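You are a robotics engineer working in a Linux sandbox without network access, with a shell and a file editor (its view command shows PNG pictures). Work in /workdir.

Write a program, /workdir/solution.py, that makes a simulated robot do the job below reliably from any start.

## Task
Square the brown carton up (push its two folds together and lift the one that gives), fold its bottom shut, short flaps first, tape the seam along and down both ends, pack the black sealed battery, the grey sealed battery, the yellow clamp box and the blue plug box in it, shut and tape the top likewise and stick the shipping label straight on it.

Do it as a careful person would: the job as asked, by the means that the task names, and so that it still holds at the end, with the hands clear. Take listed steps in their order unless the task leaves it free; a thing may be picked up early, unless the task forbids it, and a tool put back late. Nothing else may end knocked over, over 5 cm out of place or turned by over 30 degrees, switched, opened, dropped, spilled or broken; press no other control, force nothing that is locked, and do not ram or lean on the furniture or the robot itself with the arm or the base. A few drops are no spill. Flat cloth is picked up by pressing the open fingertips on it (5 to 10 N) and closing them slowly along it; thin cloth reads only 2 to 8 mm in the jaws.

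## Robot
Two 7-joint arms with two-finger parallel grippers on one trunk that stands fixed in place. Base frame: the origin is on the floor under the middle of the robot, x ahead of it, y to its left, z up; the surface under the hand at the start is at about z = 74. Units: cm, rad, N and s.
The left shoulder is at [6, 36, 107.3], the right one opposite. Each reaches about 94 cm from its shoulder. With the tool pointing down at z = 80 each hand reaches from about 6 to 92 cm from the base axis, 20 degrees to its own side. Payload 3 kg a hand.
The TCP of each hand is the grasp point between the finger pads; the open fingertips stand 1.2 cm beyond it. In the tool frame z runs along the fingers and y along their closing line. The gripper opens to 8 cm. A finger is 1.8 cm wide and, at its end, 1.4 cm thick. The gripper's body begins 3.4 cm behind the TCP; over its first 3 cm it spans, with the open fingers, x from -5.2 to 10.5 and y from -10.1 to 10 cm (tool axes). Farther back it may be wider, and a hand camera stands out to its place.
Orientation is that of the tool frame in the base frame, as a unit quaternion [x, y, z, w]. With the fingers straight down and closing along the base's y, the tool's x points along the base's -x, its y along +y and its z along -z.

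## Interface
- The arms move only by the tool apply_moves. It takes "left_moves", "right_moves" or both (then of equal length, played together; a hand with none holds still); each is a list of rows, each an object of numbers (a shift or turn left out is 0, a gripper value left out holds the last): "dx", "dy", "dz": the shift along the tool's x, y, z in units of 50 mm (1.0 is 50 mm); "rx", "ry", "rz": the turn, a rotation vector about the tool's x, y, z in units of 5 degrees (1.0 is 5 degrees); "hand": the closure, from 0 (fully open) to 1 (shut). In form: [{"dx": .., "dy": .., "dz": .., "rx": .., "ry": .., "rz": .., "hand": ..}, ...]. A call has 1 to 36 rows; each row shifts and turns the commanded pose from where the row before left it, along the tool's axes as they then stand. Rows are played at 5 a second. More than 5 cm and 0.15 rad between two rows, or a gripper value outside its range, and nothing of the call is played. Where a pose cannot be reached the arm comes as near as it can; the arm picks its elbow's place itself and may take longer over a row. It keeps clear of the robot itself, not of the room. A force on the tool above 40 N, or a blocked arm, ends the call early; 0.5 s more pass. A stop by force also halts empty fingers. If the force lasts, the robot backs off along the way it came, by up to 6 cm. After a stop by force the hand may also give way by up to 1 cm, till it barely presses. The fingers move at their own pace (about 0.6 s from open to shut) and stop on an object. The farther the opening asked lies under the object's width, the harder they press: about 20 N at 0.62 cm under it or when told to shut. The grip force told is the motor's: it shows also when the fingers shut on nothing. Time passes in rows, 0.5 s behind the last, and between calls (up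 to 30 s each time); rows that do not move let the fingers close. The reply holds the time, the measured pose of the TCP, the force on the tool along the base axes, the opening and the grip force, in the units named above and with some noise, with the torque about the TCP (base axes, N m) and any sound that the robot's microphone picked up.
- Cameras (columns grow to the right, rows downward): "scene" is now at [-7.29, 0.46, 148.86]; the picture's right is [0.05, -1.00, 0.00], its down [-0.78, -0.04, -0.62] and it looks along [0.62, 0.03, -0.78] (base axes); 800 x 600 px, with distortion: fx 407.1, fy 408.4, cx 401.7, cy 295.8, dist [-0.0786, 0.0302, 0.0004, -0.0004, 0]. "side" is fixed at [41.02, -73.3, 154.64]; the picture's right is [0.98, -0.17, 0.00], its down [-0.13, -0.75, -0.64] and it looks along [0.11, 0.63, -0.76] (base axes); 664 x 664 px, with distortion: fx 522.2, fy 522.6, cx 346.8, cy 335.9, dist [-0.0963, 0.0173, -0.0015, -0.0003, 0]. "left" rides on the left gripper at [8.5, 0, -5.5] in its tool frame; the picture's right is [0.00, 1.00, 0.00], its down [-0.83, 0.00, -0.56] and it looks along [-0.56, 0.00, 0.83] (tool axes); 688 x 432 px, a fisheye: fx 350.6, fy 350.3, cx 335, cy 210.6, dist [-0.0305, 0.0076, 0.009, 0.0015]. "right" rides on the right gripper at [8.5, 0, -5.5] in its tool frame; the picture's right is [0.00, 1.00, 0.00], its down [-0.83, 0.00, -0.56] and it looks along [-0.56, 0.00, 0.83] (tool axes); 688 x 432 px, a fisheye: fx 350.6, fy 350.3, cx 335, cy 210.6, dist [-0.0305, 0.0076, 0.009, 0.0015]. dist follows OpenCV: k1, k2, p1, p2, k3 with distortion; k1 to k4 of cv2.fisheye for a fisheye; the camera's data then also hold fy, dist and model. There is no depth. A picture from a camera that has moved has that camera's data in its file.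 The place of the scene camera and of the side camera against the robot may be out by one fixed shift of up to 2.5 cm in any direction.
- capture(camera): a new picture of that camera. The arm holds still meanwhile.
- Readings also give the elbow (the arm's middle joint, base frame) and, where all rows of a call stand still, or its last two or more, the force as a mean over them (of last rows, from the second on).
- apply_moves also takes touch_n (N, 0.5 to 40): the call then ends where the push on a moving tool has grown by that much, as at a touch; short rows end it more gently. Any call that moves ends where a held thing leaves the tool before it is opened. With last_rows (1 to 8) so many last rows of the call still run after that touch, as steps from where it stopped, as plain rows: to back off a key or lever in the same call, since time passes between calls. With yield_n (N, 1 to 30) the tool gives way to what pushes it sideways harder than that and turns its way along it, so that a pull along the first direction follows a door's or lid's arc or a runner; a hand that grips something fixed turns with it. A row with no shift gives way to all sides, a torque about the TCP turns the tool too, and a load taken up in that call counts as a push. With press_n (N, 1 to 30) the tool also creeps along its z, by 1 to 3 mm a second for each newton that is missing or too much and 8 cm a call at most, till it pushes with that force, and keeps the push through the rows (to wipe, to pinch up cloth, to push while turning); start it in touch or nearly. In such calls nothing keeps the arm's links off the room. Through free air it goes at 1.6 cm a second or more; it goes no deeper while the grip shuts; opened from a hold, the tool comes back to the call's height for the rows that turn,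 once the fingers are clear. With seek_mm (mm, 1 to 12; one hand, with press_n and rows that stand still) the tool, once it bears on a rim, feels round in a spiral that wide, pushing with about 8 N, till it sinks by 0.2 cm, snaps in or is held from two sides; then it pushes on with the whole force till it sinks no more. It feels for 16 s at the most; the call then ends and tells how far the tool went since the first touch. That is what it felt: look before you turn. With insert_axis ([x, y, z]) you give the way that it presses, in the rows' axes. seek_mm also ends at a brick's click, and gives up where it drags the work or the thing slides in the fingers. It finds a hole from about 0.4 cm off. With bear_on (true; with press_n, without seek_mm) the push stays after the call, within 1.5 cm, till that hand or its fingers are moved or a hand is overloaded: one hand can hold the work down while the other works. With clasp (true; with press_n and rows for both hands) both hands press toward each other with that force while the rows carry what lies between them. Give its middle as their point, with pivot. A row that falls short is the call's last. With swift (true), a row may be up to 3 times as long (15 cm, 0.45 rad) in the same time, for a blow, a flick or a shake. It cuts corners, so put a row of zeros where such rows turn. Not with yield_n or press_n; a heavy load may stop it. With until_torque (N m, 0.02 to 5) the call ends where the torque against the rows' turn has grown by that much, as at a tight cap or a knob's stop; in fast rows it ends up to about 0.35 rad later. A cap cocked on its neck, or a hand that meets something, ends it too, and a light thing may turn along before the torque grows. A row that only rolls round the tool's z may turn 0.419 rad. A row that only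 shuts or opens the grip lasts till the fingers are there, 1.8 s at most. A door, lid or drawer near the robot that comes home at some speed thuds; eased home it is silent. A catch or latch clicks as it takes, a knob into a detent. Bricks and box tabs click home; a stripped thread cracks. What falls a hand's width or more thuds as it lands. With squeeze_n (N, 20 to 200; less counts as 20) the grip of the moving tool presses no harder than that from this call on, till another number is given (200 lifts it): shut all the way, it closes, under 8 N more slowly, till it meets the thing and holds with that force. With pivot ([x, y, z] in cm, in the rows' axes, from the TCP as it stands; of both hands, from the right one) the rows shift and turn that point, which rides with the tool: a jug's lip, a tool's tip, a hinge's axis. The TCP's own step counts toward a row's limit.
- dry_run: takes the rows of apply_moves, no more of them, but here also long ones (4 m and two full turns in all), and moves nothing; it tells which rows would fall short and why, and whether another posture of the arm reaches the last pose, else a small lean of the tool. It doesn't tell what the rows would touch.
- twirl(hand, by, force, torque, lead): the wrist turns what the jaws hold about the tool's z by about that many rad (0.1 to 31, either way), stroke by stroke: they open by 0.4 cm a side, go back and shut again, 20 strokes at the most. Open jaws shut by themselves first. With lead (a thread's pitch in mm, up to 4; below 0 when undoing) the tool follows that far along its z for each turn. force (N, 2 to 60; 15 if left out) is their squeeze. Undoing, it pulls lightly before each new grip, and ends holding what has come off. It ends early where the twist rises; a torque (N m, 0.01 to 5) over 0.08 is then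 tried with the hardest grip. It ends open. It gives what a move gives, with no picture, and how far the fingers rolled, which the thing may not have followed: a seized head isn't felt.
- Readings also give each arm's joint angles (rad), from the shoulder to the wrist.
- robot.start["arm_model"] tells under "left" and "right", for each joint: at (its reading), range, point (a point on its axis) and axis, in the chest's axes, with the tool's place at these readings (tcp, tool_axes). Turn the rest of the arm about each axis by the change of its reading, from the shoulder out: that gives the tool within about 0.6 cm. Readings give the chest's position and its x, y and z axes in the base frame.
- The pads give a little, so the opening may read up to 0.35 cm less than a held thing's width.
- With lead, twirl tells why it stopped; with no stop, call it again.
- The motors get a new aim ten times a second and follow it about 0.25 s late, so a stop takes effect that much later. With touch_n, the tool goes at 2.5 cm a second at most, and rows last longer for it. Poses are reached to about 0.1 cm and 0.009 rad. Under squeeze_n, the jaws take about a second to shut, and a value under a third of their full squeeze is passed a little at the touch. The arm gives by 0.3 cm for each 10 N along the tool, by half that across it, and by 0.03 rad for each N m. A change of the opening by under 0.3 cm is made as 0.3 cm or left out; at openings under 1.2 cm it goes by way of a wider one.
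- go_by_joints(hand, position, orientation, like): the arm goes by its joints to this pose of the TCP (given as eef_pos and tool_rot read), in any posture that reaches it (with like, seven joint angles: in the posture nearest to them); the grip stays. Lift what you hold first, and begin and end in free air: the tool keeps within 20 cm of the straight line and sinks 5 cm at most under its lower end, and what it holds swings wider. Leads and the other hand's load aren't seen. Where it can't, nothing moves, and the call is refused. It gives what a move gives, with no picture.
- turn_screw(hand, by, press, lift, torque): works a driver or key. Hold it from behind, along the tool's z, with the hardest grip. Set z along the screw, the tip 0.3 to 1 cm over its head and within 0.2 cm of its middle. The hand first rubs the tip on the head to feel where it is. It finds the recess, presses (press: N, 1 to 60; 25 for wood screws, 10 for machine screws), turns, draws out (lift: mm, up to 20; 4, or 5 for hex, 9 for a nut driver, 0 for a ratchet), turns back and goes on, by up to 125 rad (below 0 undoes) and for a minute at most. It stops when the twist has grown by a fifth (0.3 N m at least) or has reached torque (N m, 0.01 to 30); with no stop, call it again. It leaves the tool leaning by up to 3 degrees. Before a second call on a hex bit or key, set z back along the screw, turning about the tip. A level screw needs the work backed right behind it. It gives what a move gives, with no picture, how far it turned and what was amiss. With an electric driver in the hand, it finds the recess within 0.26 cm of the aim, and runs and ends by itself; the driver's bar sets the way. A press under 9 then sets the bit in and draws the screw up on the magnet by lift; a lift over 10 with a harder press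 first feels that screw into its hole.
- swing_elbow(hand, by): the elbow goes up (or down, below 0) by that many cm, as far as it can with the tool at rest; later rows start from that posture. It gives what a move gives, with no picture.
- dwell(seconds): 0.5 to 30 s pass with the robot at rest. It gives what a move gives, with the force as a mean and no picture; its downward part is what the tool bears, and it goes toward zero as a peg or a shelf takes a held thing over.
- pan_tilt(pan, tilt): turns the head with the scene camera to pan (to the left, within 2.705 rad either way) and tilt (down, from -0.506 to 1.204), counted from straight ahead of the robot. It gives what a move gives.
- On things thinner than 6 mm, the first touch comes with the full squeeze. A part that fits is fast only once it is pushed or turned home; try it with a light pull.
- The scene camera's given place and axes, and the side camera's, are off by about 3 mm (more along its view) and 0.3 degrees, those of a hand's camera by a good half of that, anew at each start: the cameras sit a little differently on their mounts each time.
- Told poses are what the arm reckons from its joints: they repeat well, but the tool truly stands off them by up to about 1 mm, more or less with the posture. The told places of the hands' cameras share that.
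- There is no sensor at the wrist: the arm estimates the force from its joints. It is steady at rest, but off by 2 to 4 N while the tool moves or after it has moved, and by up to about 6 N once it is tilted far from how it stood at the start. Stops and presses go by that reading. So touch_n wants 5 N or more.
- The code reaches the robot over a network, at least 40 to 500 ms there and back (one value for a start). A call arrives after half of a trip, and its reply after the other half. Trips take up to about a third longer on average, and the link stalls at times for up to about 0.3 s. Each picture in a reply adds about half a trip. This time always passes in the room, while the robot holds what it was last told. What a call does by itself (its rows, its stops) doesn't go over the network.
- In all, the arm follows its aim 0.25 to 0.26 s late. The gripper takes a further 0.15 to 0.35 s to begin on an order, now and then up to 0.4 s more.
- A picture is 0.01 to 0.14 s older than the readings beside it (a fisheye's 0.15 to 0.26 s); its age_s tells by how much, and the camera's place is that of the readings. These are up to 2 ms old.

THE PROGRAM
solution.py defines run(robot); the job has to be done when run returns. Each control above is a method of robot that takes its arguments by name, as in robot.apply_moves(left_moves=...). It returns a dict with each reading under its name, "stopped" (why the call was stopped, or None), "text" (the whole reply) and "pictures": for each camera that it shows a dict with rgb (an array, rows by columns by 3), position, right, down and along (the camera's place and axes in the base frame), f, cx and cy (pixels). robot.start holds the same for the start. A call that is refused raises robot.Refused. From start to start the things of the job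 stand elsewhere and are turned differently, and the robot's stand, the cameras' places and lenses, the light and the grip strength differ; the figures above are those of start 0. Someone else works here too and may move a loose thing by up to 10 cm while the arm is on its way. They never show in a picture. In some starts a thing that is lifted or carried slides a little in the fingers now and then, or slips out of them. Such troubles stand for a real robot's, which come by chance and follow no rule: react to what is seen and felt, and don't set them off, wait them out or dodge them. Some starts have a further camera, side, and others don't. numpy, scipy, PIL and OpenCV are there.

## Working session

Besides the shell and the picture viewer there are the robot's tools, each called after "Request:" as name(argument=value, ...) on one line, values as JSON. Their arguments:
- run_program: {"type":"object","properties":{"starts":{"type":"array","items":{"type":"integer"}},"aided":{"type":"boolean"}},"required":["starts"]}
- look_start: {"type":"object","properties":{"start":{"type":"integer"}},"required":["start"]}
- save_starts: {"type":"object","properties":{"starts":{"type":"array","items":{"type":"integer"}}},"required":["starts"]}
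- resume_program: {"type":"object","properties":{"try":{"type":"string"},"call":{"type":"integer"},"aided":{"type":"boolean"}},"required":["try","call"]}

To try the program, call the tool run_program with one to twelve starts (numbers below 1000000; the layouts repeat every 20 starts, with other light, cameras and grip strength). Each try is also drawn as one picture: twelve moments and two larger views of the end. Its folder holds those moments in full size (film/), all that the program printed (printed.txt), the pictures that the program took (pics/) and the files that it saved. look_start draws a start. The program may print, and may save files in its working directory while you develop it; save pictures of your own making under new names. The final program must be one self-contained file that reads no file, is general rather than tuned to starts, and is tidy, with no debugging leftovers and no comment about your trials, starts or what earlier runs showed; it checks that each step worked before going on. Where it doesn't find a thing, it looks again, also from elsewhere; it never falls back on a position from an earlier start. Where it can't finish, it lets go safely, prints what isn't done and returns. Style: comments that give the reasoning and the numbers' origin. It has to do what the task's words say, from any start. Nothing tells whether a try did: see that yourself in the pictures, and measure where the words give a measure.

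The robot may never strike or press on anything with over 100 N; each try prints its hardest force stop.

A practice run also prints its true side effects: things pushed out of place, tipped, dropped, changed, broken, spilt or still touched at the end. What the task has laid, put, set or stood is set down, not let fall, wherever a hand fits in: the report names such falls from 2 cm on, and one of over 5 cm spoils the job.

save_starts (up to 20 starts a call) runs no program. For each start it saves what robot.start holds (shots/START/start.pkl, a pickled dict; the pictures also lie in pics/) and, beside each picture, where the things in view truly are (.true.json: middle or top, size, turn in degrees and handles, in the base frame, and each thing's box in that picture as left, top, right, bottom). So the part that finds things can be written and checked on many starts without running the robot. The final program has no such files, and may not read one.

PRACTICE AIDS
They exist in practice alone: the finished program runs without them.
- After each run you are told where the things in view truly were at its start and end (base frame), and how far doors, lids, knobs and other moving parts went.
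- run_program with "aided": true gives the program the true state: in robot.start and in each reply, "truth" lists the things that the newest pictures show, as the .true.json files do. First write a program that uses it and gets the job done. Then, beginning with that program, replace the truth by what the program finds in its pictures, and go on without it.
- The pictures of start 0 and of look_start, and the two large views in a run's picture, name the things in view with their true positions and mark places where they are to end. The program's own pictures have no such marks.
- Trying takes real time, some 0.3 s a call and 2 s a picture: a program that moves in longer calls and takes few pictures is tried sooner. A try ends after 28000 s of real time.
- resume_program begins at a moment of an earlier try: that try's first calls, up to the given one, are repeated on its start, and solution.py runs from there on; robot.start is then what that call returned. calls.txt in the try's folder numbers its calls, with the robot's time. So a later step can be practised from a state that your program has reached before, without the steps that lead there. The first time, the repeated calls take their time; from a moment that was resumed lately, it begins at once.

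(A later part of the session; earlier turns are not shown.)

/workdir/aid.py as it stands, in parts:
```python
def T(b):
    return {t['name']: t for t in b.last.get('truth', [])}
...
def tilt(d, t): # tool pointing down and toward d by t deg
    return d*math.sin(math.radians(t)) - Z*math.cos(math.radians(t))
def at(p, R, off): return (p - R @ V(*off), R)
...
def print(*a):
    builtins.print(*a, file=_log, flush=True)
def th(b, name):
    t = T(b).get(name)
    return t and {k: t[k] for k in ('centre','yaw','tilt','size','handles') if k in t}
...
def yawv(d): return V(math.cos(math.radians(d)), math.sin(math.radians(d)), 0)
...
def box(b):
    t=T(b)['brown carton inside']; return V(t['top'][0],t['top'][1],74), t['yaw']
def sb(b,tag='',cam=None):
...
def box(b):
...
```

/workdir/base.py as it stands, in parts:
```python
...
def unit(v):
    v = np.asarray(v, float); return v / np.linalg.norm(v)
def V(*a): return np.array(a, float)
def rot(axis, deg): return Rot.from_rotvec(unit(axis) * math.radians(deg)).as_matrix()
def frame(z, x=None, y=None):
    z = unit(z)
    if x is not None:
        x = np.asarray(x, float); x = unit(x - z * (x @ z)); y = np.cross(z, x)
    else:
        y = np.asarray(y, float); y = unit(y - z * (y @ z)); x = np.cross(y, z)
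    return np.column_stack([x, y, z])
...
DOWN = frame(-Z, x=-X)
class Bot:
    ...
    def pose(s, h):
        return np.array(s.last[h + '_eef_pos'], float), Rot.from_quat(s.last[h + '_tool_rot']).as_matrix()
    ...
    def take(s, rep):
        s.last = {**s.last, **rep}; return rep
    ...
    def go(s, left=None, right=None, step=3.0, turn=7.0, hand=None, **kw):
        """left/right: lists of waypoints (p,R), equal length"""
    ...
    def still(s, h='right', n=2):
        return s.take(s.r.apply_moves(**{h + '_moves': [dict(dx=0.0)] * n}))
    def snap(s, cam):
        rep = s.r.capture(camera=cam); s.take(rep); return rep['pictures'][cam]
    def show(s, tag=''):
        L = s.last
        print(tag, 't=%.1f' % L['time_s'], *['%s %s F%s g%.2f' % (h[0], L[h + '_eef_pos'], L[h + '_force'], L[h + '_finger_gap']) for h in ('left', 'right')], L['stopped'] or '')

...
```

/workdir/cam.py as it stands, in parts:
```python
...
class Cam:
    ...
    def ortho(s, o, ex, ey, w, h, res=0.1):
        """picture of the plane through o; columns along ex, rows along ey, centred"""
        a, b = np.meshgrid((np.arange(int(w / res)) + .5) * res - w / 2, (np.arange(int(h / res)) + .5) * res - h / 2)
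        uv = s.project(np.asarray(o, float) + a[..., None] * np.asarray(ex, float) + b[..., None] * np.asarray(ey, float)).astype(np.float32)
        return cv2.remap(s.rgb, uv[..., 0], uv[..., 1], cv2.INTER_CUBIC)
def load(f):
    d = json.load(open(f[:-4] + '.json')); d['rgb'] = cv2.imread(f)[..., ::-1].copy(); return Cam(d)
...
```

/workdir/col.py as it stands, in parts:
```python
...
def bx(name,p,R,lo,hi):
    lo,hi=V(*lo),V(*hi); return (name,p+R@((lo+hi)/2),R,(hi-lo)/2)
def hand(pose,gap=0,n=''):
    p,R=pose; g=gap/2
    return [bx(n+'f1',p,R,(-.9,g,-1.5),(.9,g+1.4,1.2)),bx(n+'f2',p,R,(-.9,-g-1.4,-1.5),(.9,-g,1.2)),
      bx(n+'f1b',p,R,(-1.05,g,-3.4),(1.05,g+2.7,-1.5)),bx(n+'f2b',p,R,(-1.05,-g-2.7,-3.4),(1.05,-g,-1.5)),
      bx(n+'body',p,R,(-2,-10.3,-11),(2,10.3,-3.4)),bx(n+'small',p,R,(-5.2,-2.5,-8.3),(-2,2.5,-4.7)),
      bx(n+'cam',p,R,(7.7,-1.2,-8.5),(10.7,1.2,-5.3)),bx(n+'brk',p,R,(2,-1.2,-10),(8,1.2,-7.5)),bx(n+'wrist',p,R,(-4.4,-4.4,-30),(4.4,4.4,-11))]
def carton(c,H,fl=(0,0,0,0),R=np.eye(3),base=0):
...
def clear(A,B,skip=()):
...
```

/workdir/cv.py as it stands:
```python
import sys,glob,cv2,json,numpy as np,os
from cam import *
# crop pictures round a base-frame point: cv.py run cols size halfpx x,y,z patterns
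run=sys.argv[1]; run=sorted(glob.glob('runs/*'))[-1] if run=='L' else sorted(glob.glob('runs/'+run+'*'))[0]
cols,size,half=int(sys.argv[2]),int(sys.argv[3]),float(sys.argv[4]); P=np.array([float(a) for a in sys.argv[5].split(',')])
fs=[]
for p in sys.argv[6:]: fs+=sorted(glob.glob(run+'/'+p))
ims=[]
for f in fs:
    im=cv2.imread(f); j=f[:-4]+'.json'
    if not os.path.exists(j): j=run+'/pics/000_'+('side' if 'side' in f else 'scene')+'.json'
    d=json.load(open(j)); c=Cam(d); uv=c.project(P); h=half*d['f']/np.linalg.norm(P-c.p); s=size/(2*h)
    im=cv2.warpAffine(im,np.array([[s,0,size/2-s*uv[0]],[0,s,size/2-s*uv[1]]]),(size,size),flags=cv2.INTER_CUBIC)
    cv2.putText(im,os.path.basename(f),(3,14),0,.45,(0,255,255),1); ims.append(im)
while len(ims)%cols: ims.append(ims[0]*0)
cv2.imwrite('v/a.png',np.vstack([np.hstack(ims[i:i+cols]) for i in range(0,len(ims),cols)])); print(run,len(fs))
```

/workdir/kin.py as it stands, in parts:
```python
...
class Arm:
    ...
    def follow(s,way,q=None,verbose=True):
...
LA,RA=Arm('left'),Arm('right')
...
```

```bash
cd /workdir && cat $(ls -d runs/* | tail -1)/log.txt; tail -1 $(ls -d runs/* | tail -1)/calls.txt
```

```text
over B[49.4, 4.1, 92.1] y-180 fb=-32 kb=49 kt=1 lb=86 rb=89 w=88 | [0.4, 0.6, 0.8] [-0.4, 0.5, -1.5] 
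4 B[49.4, 4.1, 92.1] y-180 fb=-32 kb=55 kt=1 lb=86 rb=89 w=88 | [0.4, 0.2, 0.3] [0.3, -0.2, 1.2] 
down B[49.4, 3.4, 92.1] y-180 fb=-32 kb=88 kt=5 lb=90 rb=90 w=88 | [-0.4, 0.4, 0.9] [-1.2, 0.7, 5.9] 
press B[49.5, 3.5, 92.1] y-180 fb=-32 kb=90 kt=4 lb=90 rb=90 w=88 | [-0.4, 0.4, 0.8] [-6.1, 0.3, 13.3] 
 t=200.9 l [51.77, 19.55, 97.8] F[-0.4, 0.4, 0.8] g3.22 r [44.25, -0.08, 94.29] F[-6.1, 0.3, 13.3] g0.00 
(-30, -15, 0) B[49.5, 3.4, 92.1] y-180 fb=-6 kb=90 kt=4 lb=90 rb=90 w=88 | [0.4, 3.1, 0.9] [-5.6, -0.7, 13.2] 
(15, 30) B[49.5, 3.4, 92.1] y-180 fb=25 kb=90 kt=4 lb=90 rb=90 w=88 | [-1.3, 3.4, 3.5] [-5.5, -0.7, 13.0] 
(45, 60) B[48.9, 1.7, 92.0] y167 fb=38 kb=90 kt=14 lb=90 rb=90 w=92 | [7.7, 17.9, 10.4] [-6.8, -17.3, 10.2] 
(75, 88) B[48.9, 1.3, 92.0] y166 fb=39 kb=90 kt=12 lb=90 rb=90 w=92 | [3.3, 3.4, 4.3] [-1.7, 0.0, 2.9] row 3 (left hand): F passed its limit at 53 N (the readings
96 207.2 s apply_moves
```

```bash
cd /workdir && tail -12 runs/032_start5/calls.txt | tr '\n' ';'
cat > e9.py <<'E'
def run(robot):
    b = Bot(robot); HL=18.65; H=18.3; b.snap('side'); c,yaw=box(b)
    def P(a,r=6.8):
        a=math.radians(a); R=frame(tilt(-Y,40),x=Y)
        return at(c+2*X+Y*(8.68-r*math.sin(a)+.18*math.cos(a))+Z*(HL+r*math.cos(a)+.18*math.sin(a)),R,(-.9 if a<math.radians(50) else .9,0,1.2))
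    Re=frame(tilt(Y,30),x=-Y)
    def Q(h,y=-3): return at(c+y*Y+Z*(HL+.18+h),Re,(.9,0,1.2))
    b.go(right=[Q(10,-6),Q(6,-3.5)],step=3); sb(b,'over')
    b.go(right=[Q(3,-3.5),Q(.2,-3.)],step=.8); sb(b,'down')
    r=b.go(right=[b.cmd['right']]*5, press_n=8, bear_on=True); sb(b,'press')
    for a in ((-30,-15,0),(15,30),(45,60),(75,88)):
        r=b.go(left=[P(k,6.8 if k<50 else 6) for k in a],step=1); sb(b,a)
        if r['stopped']: return
    b.take(robot.dwell(seconds=5)); sb(b,'held','scene side')
    seq=[(70,6),(52,6),(30,7),(10,10),(0,16)]
    b.cmd['right']=b.pose('right')
    b.go(left=[P(*a) for a in seq],right=[Q(h,y) for h,y in ((1,-3),(3,-3.5),(6,-5),(9,-7),(12,-9))],step=2); sb(b,'free')
    b.go(right=(V(45,-30,100),DOWN),left=(V(45,25,108),frame(-Z,x=Y-X)),step=4.5,turn=8); sb(b,'free','scene side')
E
cat base.py camlib.py aid.py e9.py > solution.py
```

```text
85 189.1 s apply_moves;86 189.2 s capture;87 190.4 s apply_moves;88 194.0 s dwell;89 196.6 s apply_moves;90 197.6 s apply_moves;91 199.2 s apply_moves;92 200.9 s apply_moves;93 202.9 s apply_moves;94 204.4 s apply_moves;95 206.0 s apply_moves;96 207.2 s apply_moves;
```

Request:
resume_program(try="032_start5", call=89, aided=true)

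```text
start 5: the program ran to its end; ended at 222 s after 15 calls; force stops 0; side effects: none; picture: runs/033_start5/film.png
truly, at the start (base frame, cm): brown carton middle [49.0, 13.3, 74.2], turned -86.0 degrees; black sealed battery middle [53.5, 33.4, 76.9], turned 175.0 degrees; brown carton inside top [44.5, 13.0, 82.8], turned -86.0 degrees; grey sealed battery middle [73.4, 32.6, 76.9], turned -49.0 degrees; yellow clamp box middle [46.4, 51.3, 76.0], turned 40.0 degrees; blue plug box middle [70.5, 16.9, 76.2], turned -33.0 degrees; shipping label middle [70.5, -25.0, 81.5], turned -90.0 degrees; brown carton back top flap middle [59.5, -3.0, 75.2], turned to 0.0 degrees (shut 90.0, open 0.0); brown carton back wall middle [50.1, -3.6, 75.2], turned to 178.0 degrees (shut 90.0, open 0.0); brown carton front top flap middle [58.3, 13.9, 74.2], turned to 0.0 degrees (shut 90.0, open 0.0); brown carton left top flap middle [57.7, 17.4, 74.9], turned to 0.0 degrees (shut 90.0, open 0.0); brown carton back bottom flap middle [40.7, -4.2, 75.2], turned to 0.0 degrees (shut 90.0, open 0.0); brown carton left wall middle [48.8, 16.8, 74.9], turned to 2.0 degrees (shut 90.0, open 0.0); label feeder middle [73.1, -25.0, 77.7], turned -90.0 degrees; carton leaflet middle [92.9, 0.0, 87.3], turned -90.0 degrees; brown carton front bottom flap middle [39.6, 12.7, 74.2], turned to 0.0 degrees (shut 90.0, open 0.0)
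truly, at the end (base frame, cm): brown carton middle [49.4, 12.2, 87.6], turned 179.0 degrees; black sealed battery middle [76.0, 48.1, 76.9], turned 180.0 degrees; brown carton inside top [49.4, 3.5, 92.1], turned 179.0 degrees; grey sealed battery middle [73.4, 32.6, 76.9], turned -49.0 degrees; yellow clamp box middle [46.4, 51.3, 76.0], turned 40.0 degrees; blue plug box middle [70.5, 16.9, 76.2], turned -33.0 degrees; shipping label middle [70.5, -25.0, 81.5], turned -90.0 degrees; brown carton front bottom flap middle [49.4, 8.9, 95.5], turned to 49.8 degrees (shut 90.0, open 0.0); red tape gun middle [49.5, -30.6, 76.9], turned 35.0 degrees; brown carton right bottom flap middle [41.2, 3.4, 92.4], turned to 88.9 degrees (shut 90.0, open 0.0); brown carton back wall middle [48.7, -5.2, 87.6], turned to 92.1 degrees (shut 90.0, open 0.0); brown carton back bottom flap middle [48.7, -1.7, 95.3], turned to 53.1 degrees (shut 90.0, open 0.0); brown carton left bottom flap middle [56.9, 3.6, 92.4], turned to 88.8 degrees (shut 90.0, open 0.0); brown carton right wall middle [36.9, 3.6, 87.6], turned to 87.9 degrees (shut 90.0, open 0.0); brown carton front top flap middle [49.4, 12.1, 78.3], turned to 0.5 degrees (shut 90.0, open 0.0); brown carton back top flap middle [48.7, -5.1, 78.3], turned to 1.5 degrees (shut 90.0, open 0.0)
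truly, parts that move: brown carton back top flap turns from 90 (shut) to 0 (open) degrees: 0 at the start, 0 to 6 on the way, 1.5 at the end; brown carton back wall turns from 90 (shut) to 0 (open) degrees: 178 at the start, 91.6 to 178 on the way, 92.1 at the end; brown carton front top flap turns from 90 (shut) to 0 (open) degrees: 0 at the start, -0.3 to 1.9 on the way, 0.5 at the end; brown carton left top flap turns from 90 (shut) to 0 (open) degrees: 0 at the start, 0 to 0.2 on the way, 0.2 at the end; brown carton back bottom flap turns from 90 (shut) to 0 (open) degrees: 0 at the start, 0 to 90.3 on the way, 53.1 at the end; brown carton left wall turns from 90 (shut) to 0 (open) degrees: 2 at the start, 2 to 88.3 on the way, 87.9 at the end; brown carton front bottom flap turns from 90 (shut) to 0 (open) degrees: 0 at the start, -32.3 to 86.9 on the way, 49.8 at the end; brown carton right bottom flap turns from 90 (shut) to 0 (open) degrees: 89.5 at the start, 88.6 to 90 on the way, 88.9 at the end
```

```bash
cd /workdir && cat $(ls -d runs/* | tail -1)/log.txt; tail -1 $(ls -d runs/* | tail -1)/calls.txt
```

```text
over B[49.4, 4.1, 92.1] y-180 fb=-32 kb=49 kt=1 lb=86 rb=89 w=88 | [-0.5, 0.3, 1.1] [-0.9, 0.0, -1.3] 
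down B[49.4, 3.8, 92.1] y-180 fb=-32 kb=88 kt=3 lb=90 rb=90 w=88 | [-0.7, 0.1, 0.8] [-1.6, -0.4, 4.2] 
press B[49.4, 4.0, 92.1] y-180 fb=-32 ft=2 kb=90 kt=2 lb=90 rb=90 w=88 | [-0.6, 0.0, 0.8] [-2.0, -0.2, 8.6] 
(-30, -15, 0) B[49.4, 4.0, 92.1] y-180 fb=-2 ft=2 kb=90 kt=2 lb=90 rb=90 w=88 | [-0.6, 4.6, 0.0] [-2.8, -1.2, 9.6] 
(15, 30) B[49.4, 3.8, 92.1] y-180 fb=28 ft=1 kb=90 kt=3 lb=90 rb=90 w=88 | [-1.4, 4.0, 1.4] [-2.2, -2.5, 6.4] 
(45, 60) B[49.5, 3.2, 92.1] y180 fb=54 kb=90 kt=6 lb=90 rb=90 w=88 | [0.2, 8.1, 3.8] [-1.8, -4.0, 6.3] 
(75, 88) B[49.5, 3.3, 92.1] y180 fb=87 kb=90 kt=6 lb=90 rb=90 w=88 | [2.4, 3.5, 5.8] [0.5, -1.3, 8.2] 
held B[49.5, 3.3, 92.1] y180 fb=87 kb=90 kt=6 lb=90 rb=90 w=88 | [2.3, 3.5, 5.5] [0.3, -1.4, 8.2] 
free B[49.4, 3.5, 92.1] y179 fb=50 kb=53 kt=2 lb=89 rb=89 w=87 | [0.1, 0.5, -1.3] [-0.7, 0.6, -0.5] 
free B[49.4, 3.5, 92.1] y179 fb=50 kb=53 kt=2 lb=89 rb=89 | [-0.3, -0.1, 0.5] [-1.7, 0.5, -1.5] 
104 222.0 s capture
```

```bash
cd /workdir && cat >> col.py <<'E'
def gunpose(p,T=-X,n=-38,grip=(-5.5,-1.83)):
    """tool pose and gun frame with the roller's axis at p; surface normal n deg in the gun frame points down"""
    a=math.radians(-n); gx=-Z*math.cos(a)-T*math.sin(a); gz=np.cross(Z,T); G=frame(gz,x=gx)
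    o=p-G@V(14.2,-4.98,0); return (o+G@V(*grip,0),frame(-gz,x=-gx)),(o,G)
def gun(oG):
    o,G=oG; o2=o+G@V(3.73,.97,0)
    return [bx('handle',o,G,(-15.4,-3.1,-1.6),(-2,-.6,1.6))]+[bx('roll',o2,G@rot(Z,a),(-5.2,-1.4,-2.9),(5.2,1.4,2.9)) for a in range(0,180,30)]+[bx('neck',o+G@V(14.2,-4.98,0),G@rot(Z,142),(-1.2,-1.4,-2.9),(8,1.4,2.9))]
E
cat > k3.py <<'E'
from col import *
from kin import LA,RA
c=V(49.4,3.5,74)
for H in (18.3,10.1):
    top=H+.53; d=unit(X-Y); C=carton(c,H,(90,90,90,90))
    Lp=at(c-7.3*X+top*Z,frame(tilt(d,50),x=-d),(.9,0,1.2)); L=hand(Lp,8)
    L2p=at(c+0*X+6*Y+top*Z,frame(tilt(-Y,55),x=Y),(.9,0,1.2)); L2=hand(L2p,6)
    print(clear(L,C,('f1','f2')),clear(L2,C,('f1','f2')))
    way=[(V(45,-30,100),DOWN)]
    for x,h in ((13.55,-5),(13.55,1.2),(5,1.2),(0,1.2),(-13.55,1.2),(-13.55,-5)):
        tp,oG=gunpose(c+x*X+(top+h)*Z); Rr=hand(tp,2.2)+gun(oG); way.append(tp)
        print(x,h,clear(L,Rr),'|',clear(L2,Rr),'|',clear(Rr,C,('neck',)))
    RA.follow(way); LA.follow([Lp,L2p])
E
python3 k3.py
```

```text
0.7 cam/wS-1 1.4 f1b/fL1
13.55 -5 4.4 small/body | 4.5 f1/roll | 1.6 roll/fL-1
13.55 1.2 6.4 small/body | 5.5 body/neck | 7.8 roll/fL-1
5 1.2 3.4 small/body | 2.1 f1/neck | 7.8 roll/fL-1
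0 1.2 1.0 small/roll | 2.6 f1/neck | 7.8 roll/fL-1
-13.55 1.2 -2.0 body/neck | 5.5 body/neck | 8.2 roll/fL1
-13.55 -5 -2.0 body/roll | 5.2 body/roll | 2.3 roll/fL-1
[ 45. -30. 100.] err 0.0 0 q [ 0.12 -0.37  0.04  2.66  0.02  0.85  0.14] m4 0.38 elb [  2. -36. 140.] wr [ 36. -31. 121.]
[ 53.   4. 105.] err 0.0 0 q [ 0.32  0.22  0.1   2.22  1.89  1.29 -0.01] m4 0.43 elb [ 20. -30. 136.] wr [ 48. -17. 112.]
[ 53.   4. 111.] err 0.0 0 q [0.31 0.11 0.12 2.21 1.87 1.25 0.11] m4 0.82 elb [ 17. -32. 138.] wr [ 47. -17. 118.]
[ 45.   4. 111.] err 0.0 0 q [ 0.35 -0.1   0.17  2.46  1.96  1.23  0.05] m4 0.58 elb [ 10. -33. 140.] wr [ 39. -17. 118.]
[ 40.   4. 111.] err 0.0 0 q [ 0.39 -0.23  0.19  2.59  2.03  1.21  0.04] m4 0.45 elb [  6. -34. 140.] wr [ 34. -17. 118.]
[ 26.   4. 111.] err 0.0 0 q [ 0.66 -0.58  0.23  2.88  2.29  1.05  0.02] m4 0.15 elb [ -3. -41. 138.] wr [ 21. -17. 118.]
[ 26.   4. 105.] err 0.0 0 q [ 0.73 -0.38  0.13  2.91  2.33  1.15 -0.19] m4 0.13 elb [  2. -38. 140.] wr [ 22. -17. 113.]
[42.  4. 94.] err 3.8 10 q [ 1.54  0.21 -0.91  2.84 -0.33 -0.58  0.28] m6 0.00 elb [ 13.  25. 137.] wr [ 28.  21. 101.]
[49. 10. 94.] err 5.0 13 q [-0.61  0.75  0.83  2.03 -2.37 -0.58  0.97] m6 0.00 elb [ 30.  46. 127.] wr [ 57.  30. 102.]
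0.7 cam/wS-1 1.4 f1b/fL1
13.55 -5 4.4 small/body | 4.5 f1/roll | 1.6 roll/fL-1
13.55 1.2 6.4 small/body | 5.5 body/neck | 7.8 roll/fL-1
5 1.2 3.4 small/body | 2.1 f1/neck | 7.8 roll/fL-1
0 1.2 1.0 small/roll | 2.6 f1/neck | 7.8 roll/fL-1
-13.55 1.2 -2.0 body/neck | 5.5 body/neck | 8.2 roll/fL1
-13.55 -5 -2.0 body/roll | 5.2 body/roll | 2.3 roll/fL-1
[ 45. -30. 100.] err 0.0 0 q [ 0.12 -0.37  0.04  2.66  0.02  0.85  0.14] m4 0.38 elb [  2. -36. 140.] wr [ 36. -31. 121.]
[53.  4. 97.] err 0.0 0 q [ 0.26  0.4   0.16  2.19  1.89  1.31 -0.17] m4 0.43 elb [ 25. -30. 133.] wr [ 49. -17. 105.]
[ 53.   4. 103.] err 0.0 0 q [ 0.24  0.27  0.18  2.22  1.88  1.28 -0.06] m4 0.82 elb [ 21. -31. 136.] wr [ 48. -17. 111.]
[ 45.   4. 103.] err 0.0 0 q [ 0.27  0.08  0.24  2.47  1.99  1.28 -0.14] m4 0.57 elb [ 16. -31. 138.] wr [ 40. -17. 111.]
[ 40.   4. 103.] err 0.0 0 q [ 0.3  -0.02  0.27  2.6   2.07  1.28 -0.17] m4 0.44 elb [ 12. -32. 139.] wr [ 36. -17. 111.]
[ 26.   4. 103.] err 0.0 0 q [ 0.54 -0.33  0.32  2.91  2.36  1.24 -0.22] m4 0.12 elb [  2. -35. 140.] wr [ 22. -17. 111.]
[26.  4. 97.] err 0.0 0 q [ 0.55 -0.07  0.26  2.89  2.35  1.35 -0.42] m4 0.13 elb [ 10. -31. 139.] wr [ 24. -17. 106.]
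[42.  4. 86.] err 9.5 24 q [ 1.21  0.49 -0.55  2.8  -0.24 -0.58  0.28] m6 0.00 elb [ 17.  18. 132.] wr [27. 22. 94.]
[49. 10. 86.] err 9.7 25 q [-1.12  1.33  1.15  2.47 -0.92  0.26 -0.95] m2 0.00 elb [ 26.  61. 112.] wr [42. 30. 94.]
```

```bash
cd /workdir && cat > k3.py <<'E'
from col import *
from kin import LA,RA
c=V(52,2,74)
for H in (18.3,10.1):
  top=H+.53; C=carton(c,H,(90,90,90,90))
  for az in (-45,-55):
   for t in (28,40):
    d=rot(Z,az)@X
    Lp=at(c-7.5*X+top*Z,frame(tilt(d,t),x=-d),(.9,0,1.2)); L=hand(Lp,8)
    o=[]
    for x,h in ((13.55,-5),(13.55,1.2),(6,1.2),(3,1.2)):
        tp,oG=gunpose(c+x*X+(top+h)*Z); o.append(clear(L,hand(tp,2.2)+gun(oG)))
    r=LA.follow([(Lp[0]+10*Z,Lp[1]),Lp],verbose=False)
    print(H,az,t,clear(L,C,('f1','f2')),o,np.round(r[-1],1),np.round(LA.q,1))
E
python3 k3.py
```

```text
18.3 -45 28 2.3 f1b/fL1 ['1.3 small/body', '3.8 small/body', '1.0 wrist/body', '0.5 body/body'] [0.  0.  0.4] [ 0.5  0.   0.3  2.6  0.3  0.  -0.3]
18.3 -45 40 1.4 cam/fL1 ['3.1 small/body', '5.2 small/body', '2.3 small/body', '2.5 small/roll'] [0.  0.  0.1] [ 2.7 -0.2 -1.9  2.7  0.5 -0.4 -0.6]
18.3 -55 28 1.9 cam/wL1 ['1.4 small/body', '3.7 small/body', '1.3 small/body', '0.7 wrist/roll'] [0.  0.  0.5] [ 0.7  0.   0.1  2.6  0.8  0.1 -0.9]
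18.3 -55 40 0.2 cam/wL1 ['3.2 small/body', '5.1 small/body', '2.5 small/body', '2.2 small/roll'] [0.  0.  0.5] [ 1.1  0.1 -0.3  2.4  2.   0.1 -2.1]
10.1 -45 28 2.3 f1b/fL1 ['1.3 small/body', '3.8 small/body', '1.0 wrist/body', '0.5 body/body'] [0.  0.  0.3] [ 0.4  0.3  0.3  2.6  0.4 -0.2 -0.4]
10.1 -45 40 1.4 cam/fL1 ['3.1 small/body', '5.2 small/body', '2.3 small/body', '2.5 small/roll'] [2.1 7.6 0. ] [ 2.9 -0.7 -2.1  2.6  0.6 -0.6 -1. ]
10.1 -55 28 1.9 cam/wL1 ['1.4 small/body', '3.7 small/body', '1.3 small/body', '0.7 wrist/roll'] [0.  0.  0.5] [ 0.5  0.3  0.4  2.4  1.7 -0.1 -1.8]
10.1 -55 40 0.2 cam/wL1 ['3.2 small/body', '5.1 small/body', '2.5 small/body', '2.2 small/roll'] [0.  0.  0.5] [ 1.1  0.3 -0.3  2.4  2.4  0.2 -2.5]
```

```bash
cd /workdir && cat >> aid.py <<'E'
def gunpose(p,T=-X,n=-38,grip=(-5.5,-1.83)):
    a=math.radians(-n); gx=-Z*math.cos(a)-T*math.sin(a); gz=np.cross(Z,T); G=frame(gz,x=gx)
    o=p-G@V(14.2,-4.98,0); return (o+G@V(*grip,0),frame(-gz,x=-gx))
def roller(b):
    p,R=b.pose('right'); return p+R@V(-19.7,-3.15,0)
E
cat > e9.py <<'E'
def run(robot):
    b = Bot(robot); top=18.83; b.snap('side'); b.snap('scene'); c,yaw=box(b)
    g = T(b)['red tape gun']; gx=yawv(g['yaw']); G=frame(Z,x=gx)
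    grip=V(*g['centre'])+G@V(-5.5,-1.83,0); R=frame(-Z,x=-gx)
    d=rot(Z,-52)@X; RL=frame(tilt(d,33),x=-d)
    def Hd(h): return at(c-7.5*X+(top+h)*Z,RL,(.9,0,1.2))
    b.go(right=[(grip+10*Z,R),(grip,R)],left=[Hd(12),Hd(6)],hand=0,step=4)
    b.grip('right',1,squeeze_n=200); b.go(left=Hd(.3),step=.8); sb(b,'left')
    b.go(left=[b.cmd['left']]*5,press_n=16,bear_on=True); sb(b,'press'); b.show()
    def Gp(x,h,y=0): return gunpose(c+x*X+y*Y+(top+h)*Z)
    r=b.go(right=[(grip+12*Z,R),(grip+30*Z,R),Gp(17,-2,-24),Gp(17,-2),Gp(15,-5)],step=3); sb(b,'there','scene side'); print(roller(b)-c,th(b,'red tape gun'))
    if r['stopped']: return
    def log(t): sb(b,t); print('   ',np.round(roller(b)-c-top*Z,2),b.last['right_wrist_torque'],th(b,'red tape gun')['centre'])
    b.go(right=Gp(12.5,-5),step=.4,touch_n=6); log('touch')
    x=(roller(b)-c)[0]; x=(b.cmd['right'][0]-Gp(0,-5)[0])[0]
    b.still(n=3); log('still')
    b.go(right=Gp(x-.2,-2.5),step=.6); log('up1')
    b.go(right=Gp(x-.2,0),step=.6); log('up2')
    b.go(right=[Gp(12.2+1.0*math.cos(a),1.0*math.sin(a)) for a in (.5,1,1.57)],step=.6); log('corner'); b.snap('scene'); b.snap('side')
    b.go(right=Gp(8,.95),step=.8); log(8)
    b.go(right=Gp(3,.95),step=.8); log(3); b.snap('scene'); b.snap('side'); b.snap('right')
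    print([t for t in b.last['truth'] if 'tape' in t['name']])
E
cat base.py camlib.py aid.py e9.py > solution.py
```

```text
(no output)
```

Request:
resume_program(try="033_start5", call=104, aided=true)

```text
start 5: the program ran to its end; ended at 254 s after 22 calls; force stops 0; side effects: pk carton back bottom is still touched; pk carton front bottom is still touched; pk gun is still touched; picture: runs/034_start5/film.png
truly, at the start (base frame, cm): brown carton middle [49.0, 13.3, 74.2], turned -86.0 degrees; black sealed battery middle [53.5, 33.4, 76.9], turned 175.0 degrees; brown carton inside top [44.5, 13.0, 82.8], turned -86.0 degrees; grey sealed battery middle [73.4, 32.6, 76.9], turned -49.0 degrees; yellow clamp box middle [46.4, 51.3, 76.0], turned 40.0 degrees; blue plug box middle [70.5, 16.9, 76.2], turned -33.0 degrees; shipping label middle [70.5, -25.0, 81.5], turned -90.0 degrees; brown carton back top flap middle [59.5, -3.0, 75.2], turned to 0.0 degrees (shut 90.0, open 0.0); brown carton back wall middle [50.1, -3.6, 75.2], turned to 178.0 degrees (shut 90.0, open 0.0); brown carton front top flap middle [58.3, 13.9, 74.2], turned to 0.0 degrees (shut 90.0, open 0.0); brown carton left top flap middle [57.7, 17.4, 74.9], turned to 0.0 degrees (shut 90.0, open 0.0); brown carton back bottom flap middle [40.7, -4.2, 75.2], turned to 0.0 degrees (shut 90.0, open 0.0); brown carton left wall middle [48.8, 16.8, 74.9], turned to 2.0 degrees (shut 90.0, open 0.0); label feeder middle [73.1, -25.0, 77.7], turned -90.0 degrees; carton leaflet middle [92.9, 0.0, 87.3], turned -90.0 degrees; brown carton front bottom flap middle [39.6, 12.7, 74.2], turned to 0.0 degrees (shut 90.0, open 0.0)
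truly, at the end (base frame, cm): brown carton middle [49.5, 12.3, 87.6], turned 180.0 degrees; black sealed battery middle [76.0, 48.1, 76.9], turned 180.0 degrees; brown carton inside top [49.4, 3.6, 92.1], turned 180.0 degrees; grey sealed battery middle [73.4, 32.6, 76.9], turned -49.0 degrees; yellow clamp box middle [46.4, 51.3, 76.0], turned 40.0 degrees; blue plug box middle [70.5, 16.9, 76.2], turned -33.0 degrees; shipping label middle [70.5, -25.0, 81.5], turned -90.0 degrees; brown carton right bottom flap middle [41.2, 3.5, 92.3], turned to 90.0 degrees (shut 90.0, open 0.0); brown carton back bottom flap middle [48.7, -0.8, 92.7], turned to 90.3 degrees (shut 90.0, open 0.0); red tape gun middle [47.6, 3.5, 108.2], turned 0.0 degrees; brown carton right wall middle [36.9, 3.7, 87.6], turned to 87.7 degrees (shut 90.0, open 0.0); brown carton front bottom flap middle [49.5, 7.9, 92.7], turned to 90.3 degrees (shut 90.0, open 0.0); brown carton back wall middle [48.7, -5.1, 87.6], turned to 92.3 degrees (shut 90.0, open 0.0); brown carton right top flap middle [36.9, 3.7, 78.6], turned to -0.0 degrees (shut 90.0, open 0.0); brown carton back top flap middle [48.7, -4.9, 78.3], turned to 2.4 degrees (shut 90.0, open 0.0); brown carton front top flap middle [49.5, 12.2, 78.3], turned to 0.9 degrees (shut 90.0, open 0.0)
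truly, parts that move: brown carton back top flap turns from 90 (shut) to 0 (open) degrees: 0 at the start, 0 to 6 on the way, 2.4 at the end; brown carton back wall turns from 90 (shut) to 0 (open) degrees: 178 at the start, 91.6 to 178 on the way, 92.3 at the end; brown carton front top flap turns from 90 (shut) to 0 (open) degrees: 0 at the start, -0.3 to 1.9 on the way, 0.9 at the end; brown carton left top flap turns from 90 (shut) to 0 (open) degrees: 0 at the start, 0 to 0 on the way, 0 at the end; brown carton back bottom flap turns from 90 (shut) to 0 (open) degrees: 0 at the start, 0 to 90.3 on the way, 90.3 at the end; brown carton left wall turns from 90 (shut) to 0 (open) degrees: 2 at the start, 2 to 88.3 on the way, 87.7 at the end; brown carton front bottom flap turns from 90 (shut) to 0 (open) degrees: 0 at the start, -32.3 to 90.3 on the way, 90.3 at the end; brown carton right bottom flap turns from 90 (shut) to 0 (open) degrees: 89.5 at the start, 88.6 to 90 on the way, 90 at the end
```

```bash
cd /workdir && cat $(ls -d runs/* | tail -1)/log.txt; tail -1 $(ls -d runs/* | tail -1)/calls.txt; python3 cv.py L 3 450 26 52,3,95 'pics/*_side.png' 'pics/*_scene.png'
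```

```text
left B[49.4, 4.0, 92.1] y179 fb=87 kb=86 lb=90 rb=90 | [0.6, -0.8, 7.5] [-2.0, -0.3, 0.0] 
press B[49.4, 3.6, 92.1] y180 fb=90 kb=90 kt=2 lb=90 rb=90 | [-4.8, 0.5, 20.4] [-1.5, -0.5, -1.0] 
 t=230.7 l [42.08, 3.01, 94.33] F[-4.8, 0.5, 20.4] g7.92 r [46.03, -35.32, 76.95] F[-1.5, -0.5, -1.0] g2.18 
there B[49.4, 3.7, 92.1] y180 fb=90 kb=90 lb=90 rb=90 w=87 | [-4.4, 1.7, 14.3] [6.4, 0.5, -0.8] 
[15.61945449  0.01762129 14.24625348] {'centre': [59.7, 3.6, 102.2], 'yaw': 0.0, 'tilt': 90, 'size': [30.7, 12.5, 5.8], 'handles': [[52.4, 3.6, 108.3]]}
touch fb=90 kb=90 kt=3 lb=90 rb=90 w=87 | [-4.6, 2.1, 19.9] [1.0, -0.7, -4.2] row 4 (right hand): F changed by as much as was asked; the 
    [15.48 -0.04 -4.22] [0.31, -0.14, 0.49] [59.3, 3.5, 102.4]
still B[49.4, 3.7, 92.1] y180 fb=90 kb=90 kt=2 lb=90 rb=90 | [-1.9, 0.6, 13.3] [1.6, -0.4, -1.7] 
    [15.51 -0.   -4.23] [0.15, -0.22, 0.5] [59.2, 3.5, 102.4]
up1 B[49.4, 3.6, 92.1] y180 fb=90 kb=90 kt=3 lb=90 rb=90 | [-3.7, -0.7, 14.8] [2.0, -0.9, -3.2] 
    [14.24 -0.13 -2.55] [0.18, 0.12, 0.52] [58.9, 3.5, 104.4]
up2 fb=90 kb=90 kt=3 lb=90 rb=90 | [-3.9, 0.0, 20.8] [0.9, -0.4, -4.1] 
    [14.09 -0.1  -0.06] [0.09, 0.21, 0.61] [58.8, 3.5, 106.9]
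corner B[49.4, 3.7, 92.1] y180 fb=90 kb=90 kt=2 lb=90 rb=90 | [-2.4, -0.8, 14.4] [2.0, 0.3, 0.4] 
    [12.41 -0.03  1.16] [0.19, -0.6, 0.54] [56.8, 3.6, 108.0]
8 B[49.4, 3.6, 92.1] y180 fb=90 kb=90 kt=2 lb=90 rb=90 | [-4.1, 2.3, 19.9] [1.8, -1.2, 5.0] 
    [ 8.37 -0.05  1.34] [-0.13, -0.77, 0.84] [52.7, 3.5, 108.2]
3 B[49.4, 3.6, 92.1] y180 fb=90 kb=90 kt=2 lb=90 rb=90 | [-3.2, 2.2, 18.8] [0.7, -1.2, 2.7] 
    [ 3.27 -0.04  1.34] [0.24, -0.5, 0.51] [47.6, 3.5, 108.2]
[{'name': 'red tape gun', 'centre': [47.6, 3.5, 108.2], 'size': [30.7, 12.5, 5.8], 'yaw': 0.0, 'tilt': 90, 'foot_top_z': [92.3, 124.1], 'handles': [[40.4, 3.5, 114.4]]}]
126 254.1 s capture
runs/034_start5 9
```

View /workdir/v/a.png

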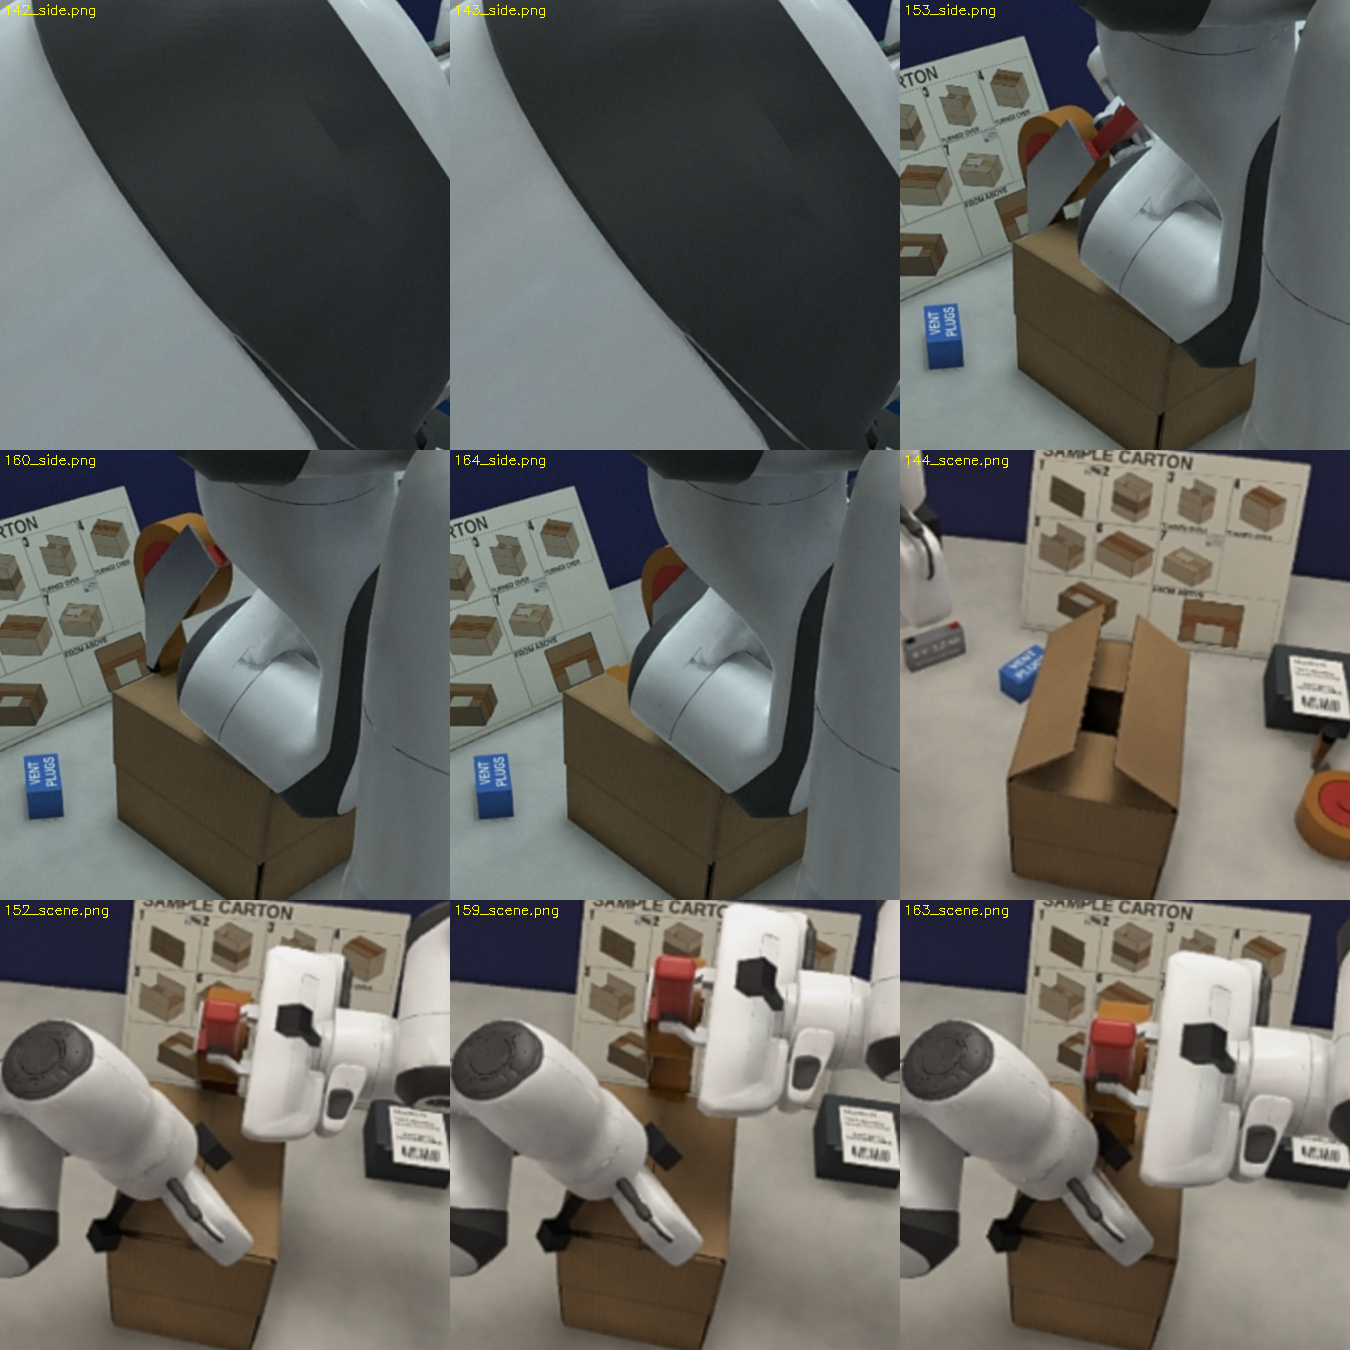

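```bash
cd /workdir && cat > t2.py <<'E'
from cam import *
from base import *
import glob
f='runs/034_start5/pics/160_side'
d=json.load(open(f+'.json')); d['rgb']=cv2.imread(f+'.png'); c=Cam(d)
G=np.column_stack([V(.616,0,-.788),V(.788,0,.616),V(0,-1,0)])
o=V(56.8,3.6,108.0)
ims=[]
def grid(im):
    for k in range(-15,20,5):
        x=int((k+14)*20); cv2.line(im,(x,0),(x,399),(0,255,255),1); cv2.putText(im,str(k),(x+2,12),0,.4,(0,255,255))
    for k in range(-10,10,5):
        y=int((10-k)*20); cv2.line(im,(0,y),(639,y),(0,255,255),1); cv2.putText(im,str(k),(2,y-2),0,.4,(0,255,255))
    return im
ims.append(grid(c.ortho(o+G@V(2,0,-2.8),G[:,0],-G[:,1],32,20,.05)))
gx=V(math.cos(math.radians(31)),math.sin(math.radians(31)),0); gy=np.cross(Z,gx)
for n in ('018','021','013'):
    f='runs/003_start0/pics/%s_right'%n
    d=json.load(open(f+'.json')); d['rgb']=cv2.imread(f+'.png'); c=Cam(d)
    ims.append(grid(c.ortho(V(50.1,-49.4,74.2)+2*gx,gx,-gy,32,20,.05)))
cv2.imwrite('v/a.png',np.vstack([np.hstack(ims[:2]),np.hstack(ims[2:])]))
E
python3 t2.py
```

```text
(no output)
```

View /workdir/v/a.png

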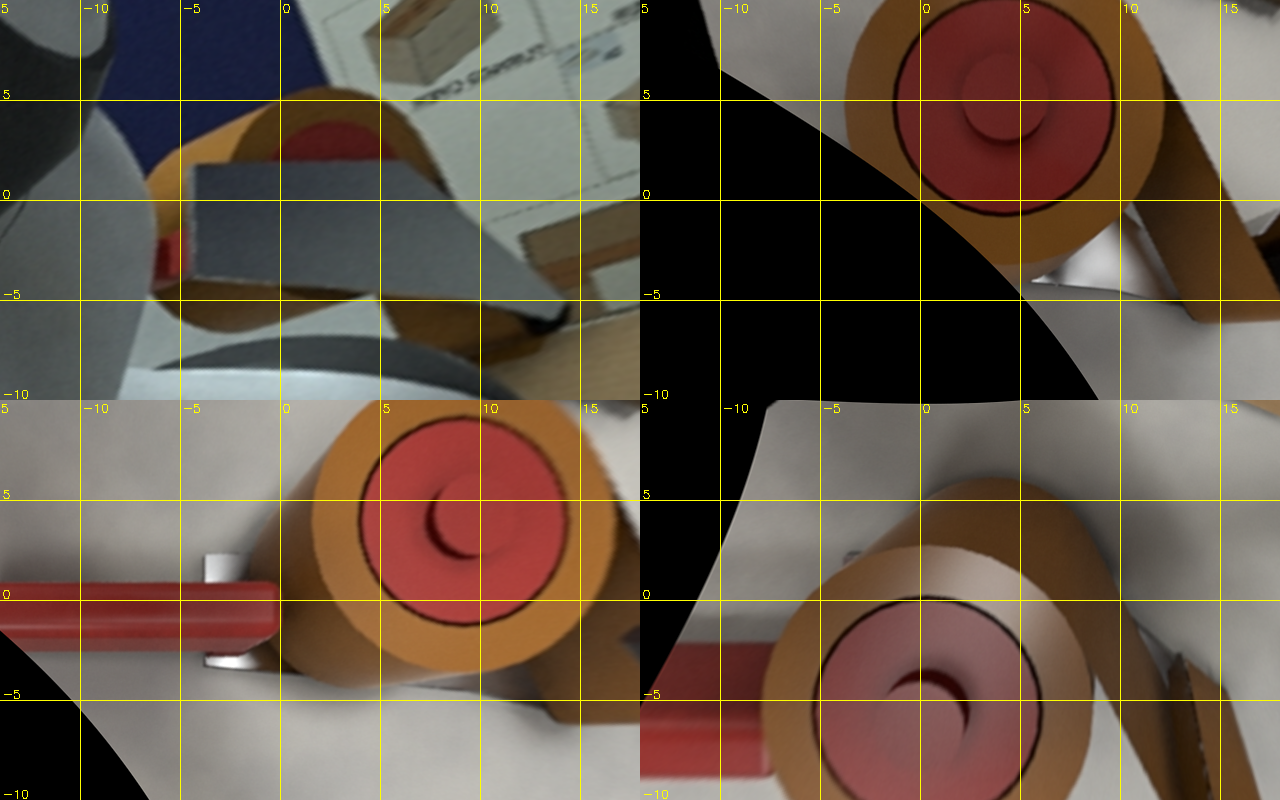

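```bash
cd /workdir && tail -23 runs/034_start5/calls.txt | head -12 | tr '\n' ';'
cat > e9.py <<'E'
def run(robot):
    b = Bot(robot); top=18.83; c=V(49.4,3.6,74); grip,R=b.pose('right')
    def Gp(x,h,l=8,y=0): return gunpose(c+x*X+y*Y+(top+h)*Z,n=-l)
    r=b.go(right=[(grip+12*Z,R),(grip+30*Z,R),Gp(17,-2,8,-24),Gp(17,-2),Gp(15,-5)],step=3); b.still(); b.snap('scene')
    if r['stopped']: return
    def log(t): sb(b,t); print('   ',np.round(roller(b)-c-top*Z,2),b.last['right_wrist_torque'],th(b,'red tape gun')['centre'])
    log('there')
    b.go(right=Gp(13.1,-5),step=.4); b.still(); log('wall')
    b.go(right=Gp(13.1,-2.5),step=.6); log('up1')
    b.go(right=Gp(13.1,-.3),step=.6); log('up2')
    b.go(right=[Gp(12.2+1.0*math.cos(a),1.0*math.sin(a)) for a in (.5,1,1.57)],step=.6); log('corner')
    b.go(right=Gp(1,1.05),step=.8); log(1); b.snap('side')
    RL=frame(tilt(-Y,38),x=Y); p,R=b.pose('left'); b.cmd['left']=(p,R)
    def Hd(h): return at(c-2*X+6.3*Y+(top+h)*Z,RL,(.9,0,1.2))
    b.go(left=(p+3*Z,R),step=1); log('left up')
    b.go(left=[(p+5*Z+6*Y,R),Hd(4),Hd(.3)],step=2)
    b.go(left=[b.cmd['left']]*5,press_n=14,bear_on=True); log('left aside')
    b.go(right=[Gp(-5,1.05,20),Gp(-12.2,1.05,50)],step=.8,turn=3); log(-12); b.snap('scene')
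    b.go(right=[Gp(-12.2-1.0*math.sin(a),1.0*math.cos(a),50+a*5) for a in (.5,1,1.57)],step=.6); log('corner')
    b.go(right=Gp(-13.15,-5,58),step=.6); log('down'); b.snap('scene')
    for l in (45,38,32,26):
        r=b.go(right=Gp(-13.15,-5,l),step=.6,turn=2); log(l); print([ (k,r[k]) for k in r if 'sound' in k or 'heard' in k])
        if r['stopped']: break
    b.snap('scene')
    b.go(right=Gp(-15,-5,30),step=.5); log('off'); b.snap('scene')
    b.go(right=Gp(-17,-3,30),step=.5); log('off2'); b.snap('scene')
E
cat base.py camlib.py aid.py e9.py > solution.py
```

```text
104 222.0 s capture;105 222.2 s capture;106 222.4 s capture;107 225.0 s apply_moves;108 226.8 s apply_moves;109 229.0 s apply_moves;110 230.7 s apply_moves;111 238.7 s apply_moves;112 240.8 s apply_moves;113 240.9 s capture;114 241.1 s capture;115 242.7 s apply_moves;
```

Request:
resume_program(try="034_start5", call=110, aided=true)

```text
start 5: the program ran to its end; ended at 284 s after 28 calls; force stops 0; side effects: pk carton front bottom is still touched; pk gun is still touched; picture: runs/035_start5/film.png
truly, at the start (base frame, cm): brown carton middle [49.0, 13.3, 74.2], turned -86.0 degrees; black sealed battery middle [53.5, 33.4, 76.9], turned 175.0 degrees; brown carton inside top [44.5, 13.0, 82.8], turned -86.0 degrees; grey sealed battery middle [73.4, 32.6, 76.9], turned -49.0 degrees; yellow clamp box middle [46.4, 51.3, 76.0], turned 40.0 degrees; blue plug box middle [70.5, 16.9, 76.2], turned -33.0 degrees; shipping label middle [70.5, -25.0, 81.5], turned -90.0 degrees; brown carton back top flap middle [59.5, -3.0, 75.2], turned to 0.0 degrees (shut 90.0, open 0.0); brown carton back wall middle [50.1, -3.6, 75.2], turned to 178.0 degrees (shut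 90.0, open 0.0); brown carton front top flap middle [58.3, 13.9, 74.2], turned to 0.0 degrees (shut 90.0, open 0.0); brown carton left top flap middle [57.7, 17.4, 74.9], turned to 0.0 degrees (shut 90.0, open 0.0); brown carton back bottom flap middle [40.7, -4.2, 75.2], turned to 0.0 degrees (shut 90.0, open 0.0); brown carton left wall middle [48.8, 16.8, 74.9], turned to 2.0 degrees (shut 90.0, open 0.0); label feeder middle [73.1, -25.0, 77.7], turned -90.0 degrees; carton leaflet middle [92.9, 0.0, 87.3], turned -90.0 degrees; brown carton front bottom flap middle [39.6, 12.7, 74.2], turned to 0.0 degrees (shut 90.0, open 0.0)
truly, at the end (base frame, cm): brown carton middle [49.5, 11.9, 87.6], turned 180.0 degrees; black sealed battery middle [76.0, 48.1, 76.9], turned 180.0 degrees; grey sealed battery middle [73.4, 32.6, 76.9], turned -49.0 degrees; yellow clamp box middle [46.4, 51.3, 76.0], turned 40.0 degrees; blue plug box middle [70.5, 16.9, 76.2], turned -33.0 degrees; shipping label middle [70.5, -25.0, 81.5], turned -90.0 degrees; brown carton front bottom flap middle [49.5, 7.6, 92.7], turned to 90.3 degrees (shut 90.0, open 0.0); red tape gun middle [30.8, 3.7, 106.7], turned -1.0 degrees; brown carton right bottom flap middle [41.2, 3.1, 92.3], turned to 90.0 degrees (shut 90.0, open 0.0); brown carton back bottom flap middle [48.8, -1.1, 92.7], turned to 90.3 degrees (shut 90.0, open 0.0); brown carton right wall middle [36.9, 3.3, 87.6], turned to 87.7 degrees (shut 90.0, open 0.0); brown carton front top flap middle [49.5, 12.0, 78.3], turned to -1.3 degrees (shut 90.0, open 0.0); brown carton back wall middle [48.7, -5.4, 87.6], turned to 92.3 degrees (shut 90.0, open 0.0); brown carton right top flap middle [36.9, 3.4, 78.6], turned to -0.0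 degrees (shut 90.0, open 0.0)
truly, parts that move: brown carton back top flap turns from 90 (shut) to 0 (open) degrees: 0 at the start, 0 to 4.6 on the way, 4.6 at the end; brown carton back wall turns from 90 (shut) to 0 (open) degrees: 178 at the start, 92.1 to 178 on the way, 92.3 at the end; brown carton front top flap turns from 90 (shut) to 0 (open) degrees: 0 at the start, -1.4 to 1 on the way, -1.3 at the end; brown carton left top flap turns from 90 (shut) to 0 (open) degrees: 0 at the start, 0 to 0 on the way, 0 at the end; brown carton back bottom flap turns from 90 (shut) to 0 (open) degrees: 0 at the start, 0 to 90.3 on the way, 90.3 at the end; brown carton left wall turns from 90 (shut) to 0 (open) degrees: 2 at the start, 2 to 87.9 on the way, 87.9 at the end; brown carton front bottom flap turns from 90 (shut) to 0 (open) degrees: 0 at the start, 0 to 90.3 on the way, 90.3 at the end; brown carton right bottom flap turns from 90 (shut) to 0 (open) degrees: 88.9 at the start, 88.9 to 90 on the way, 90 at the end
```

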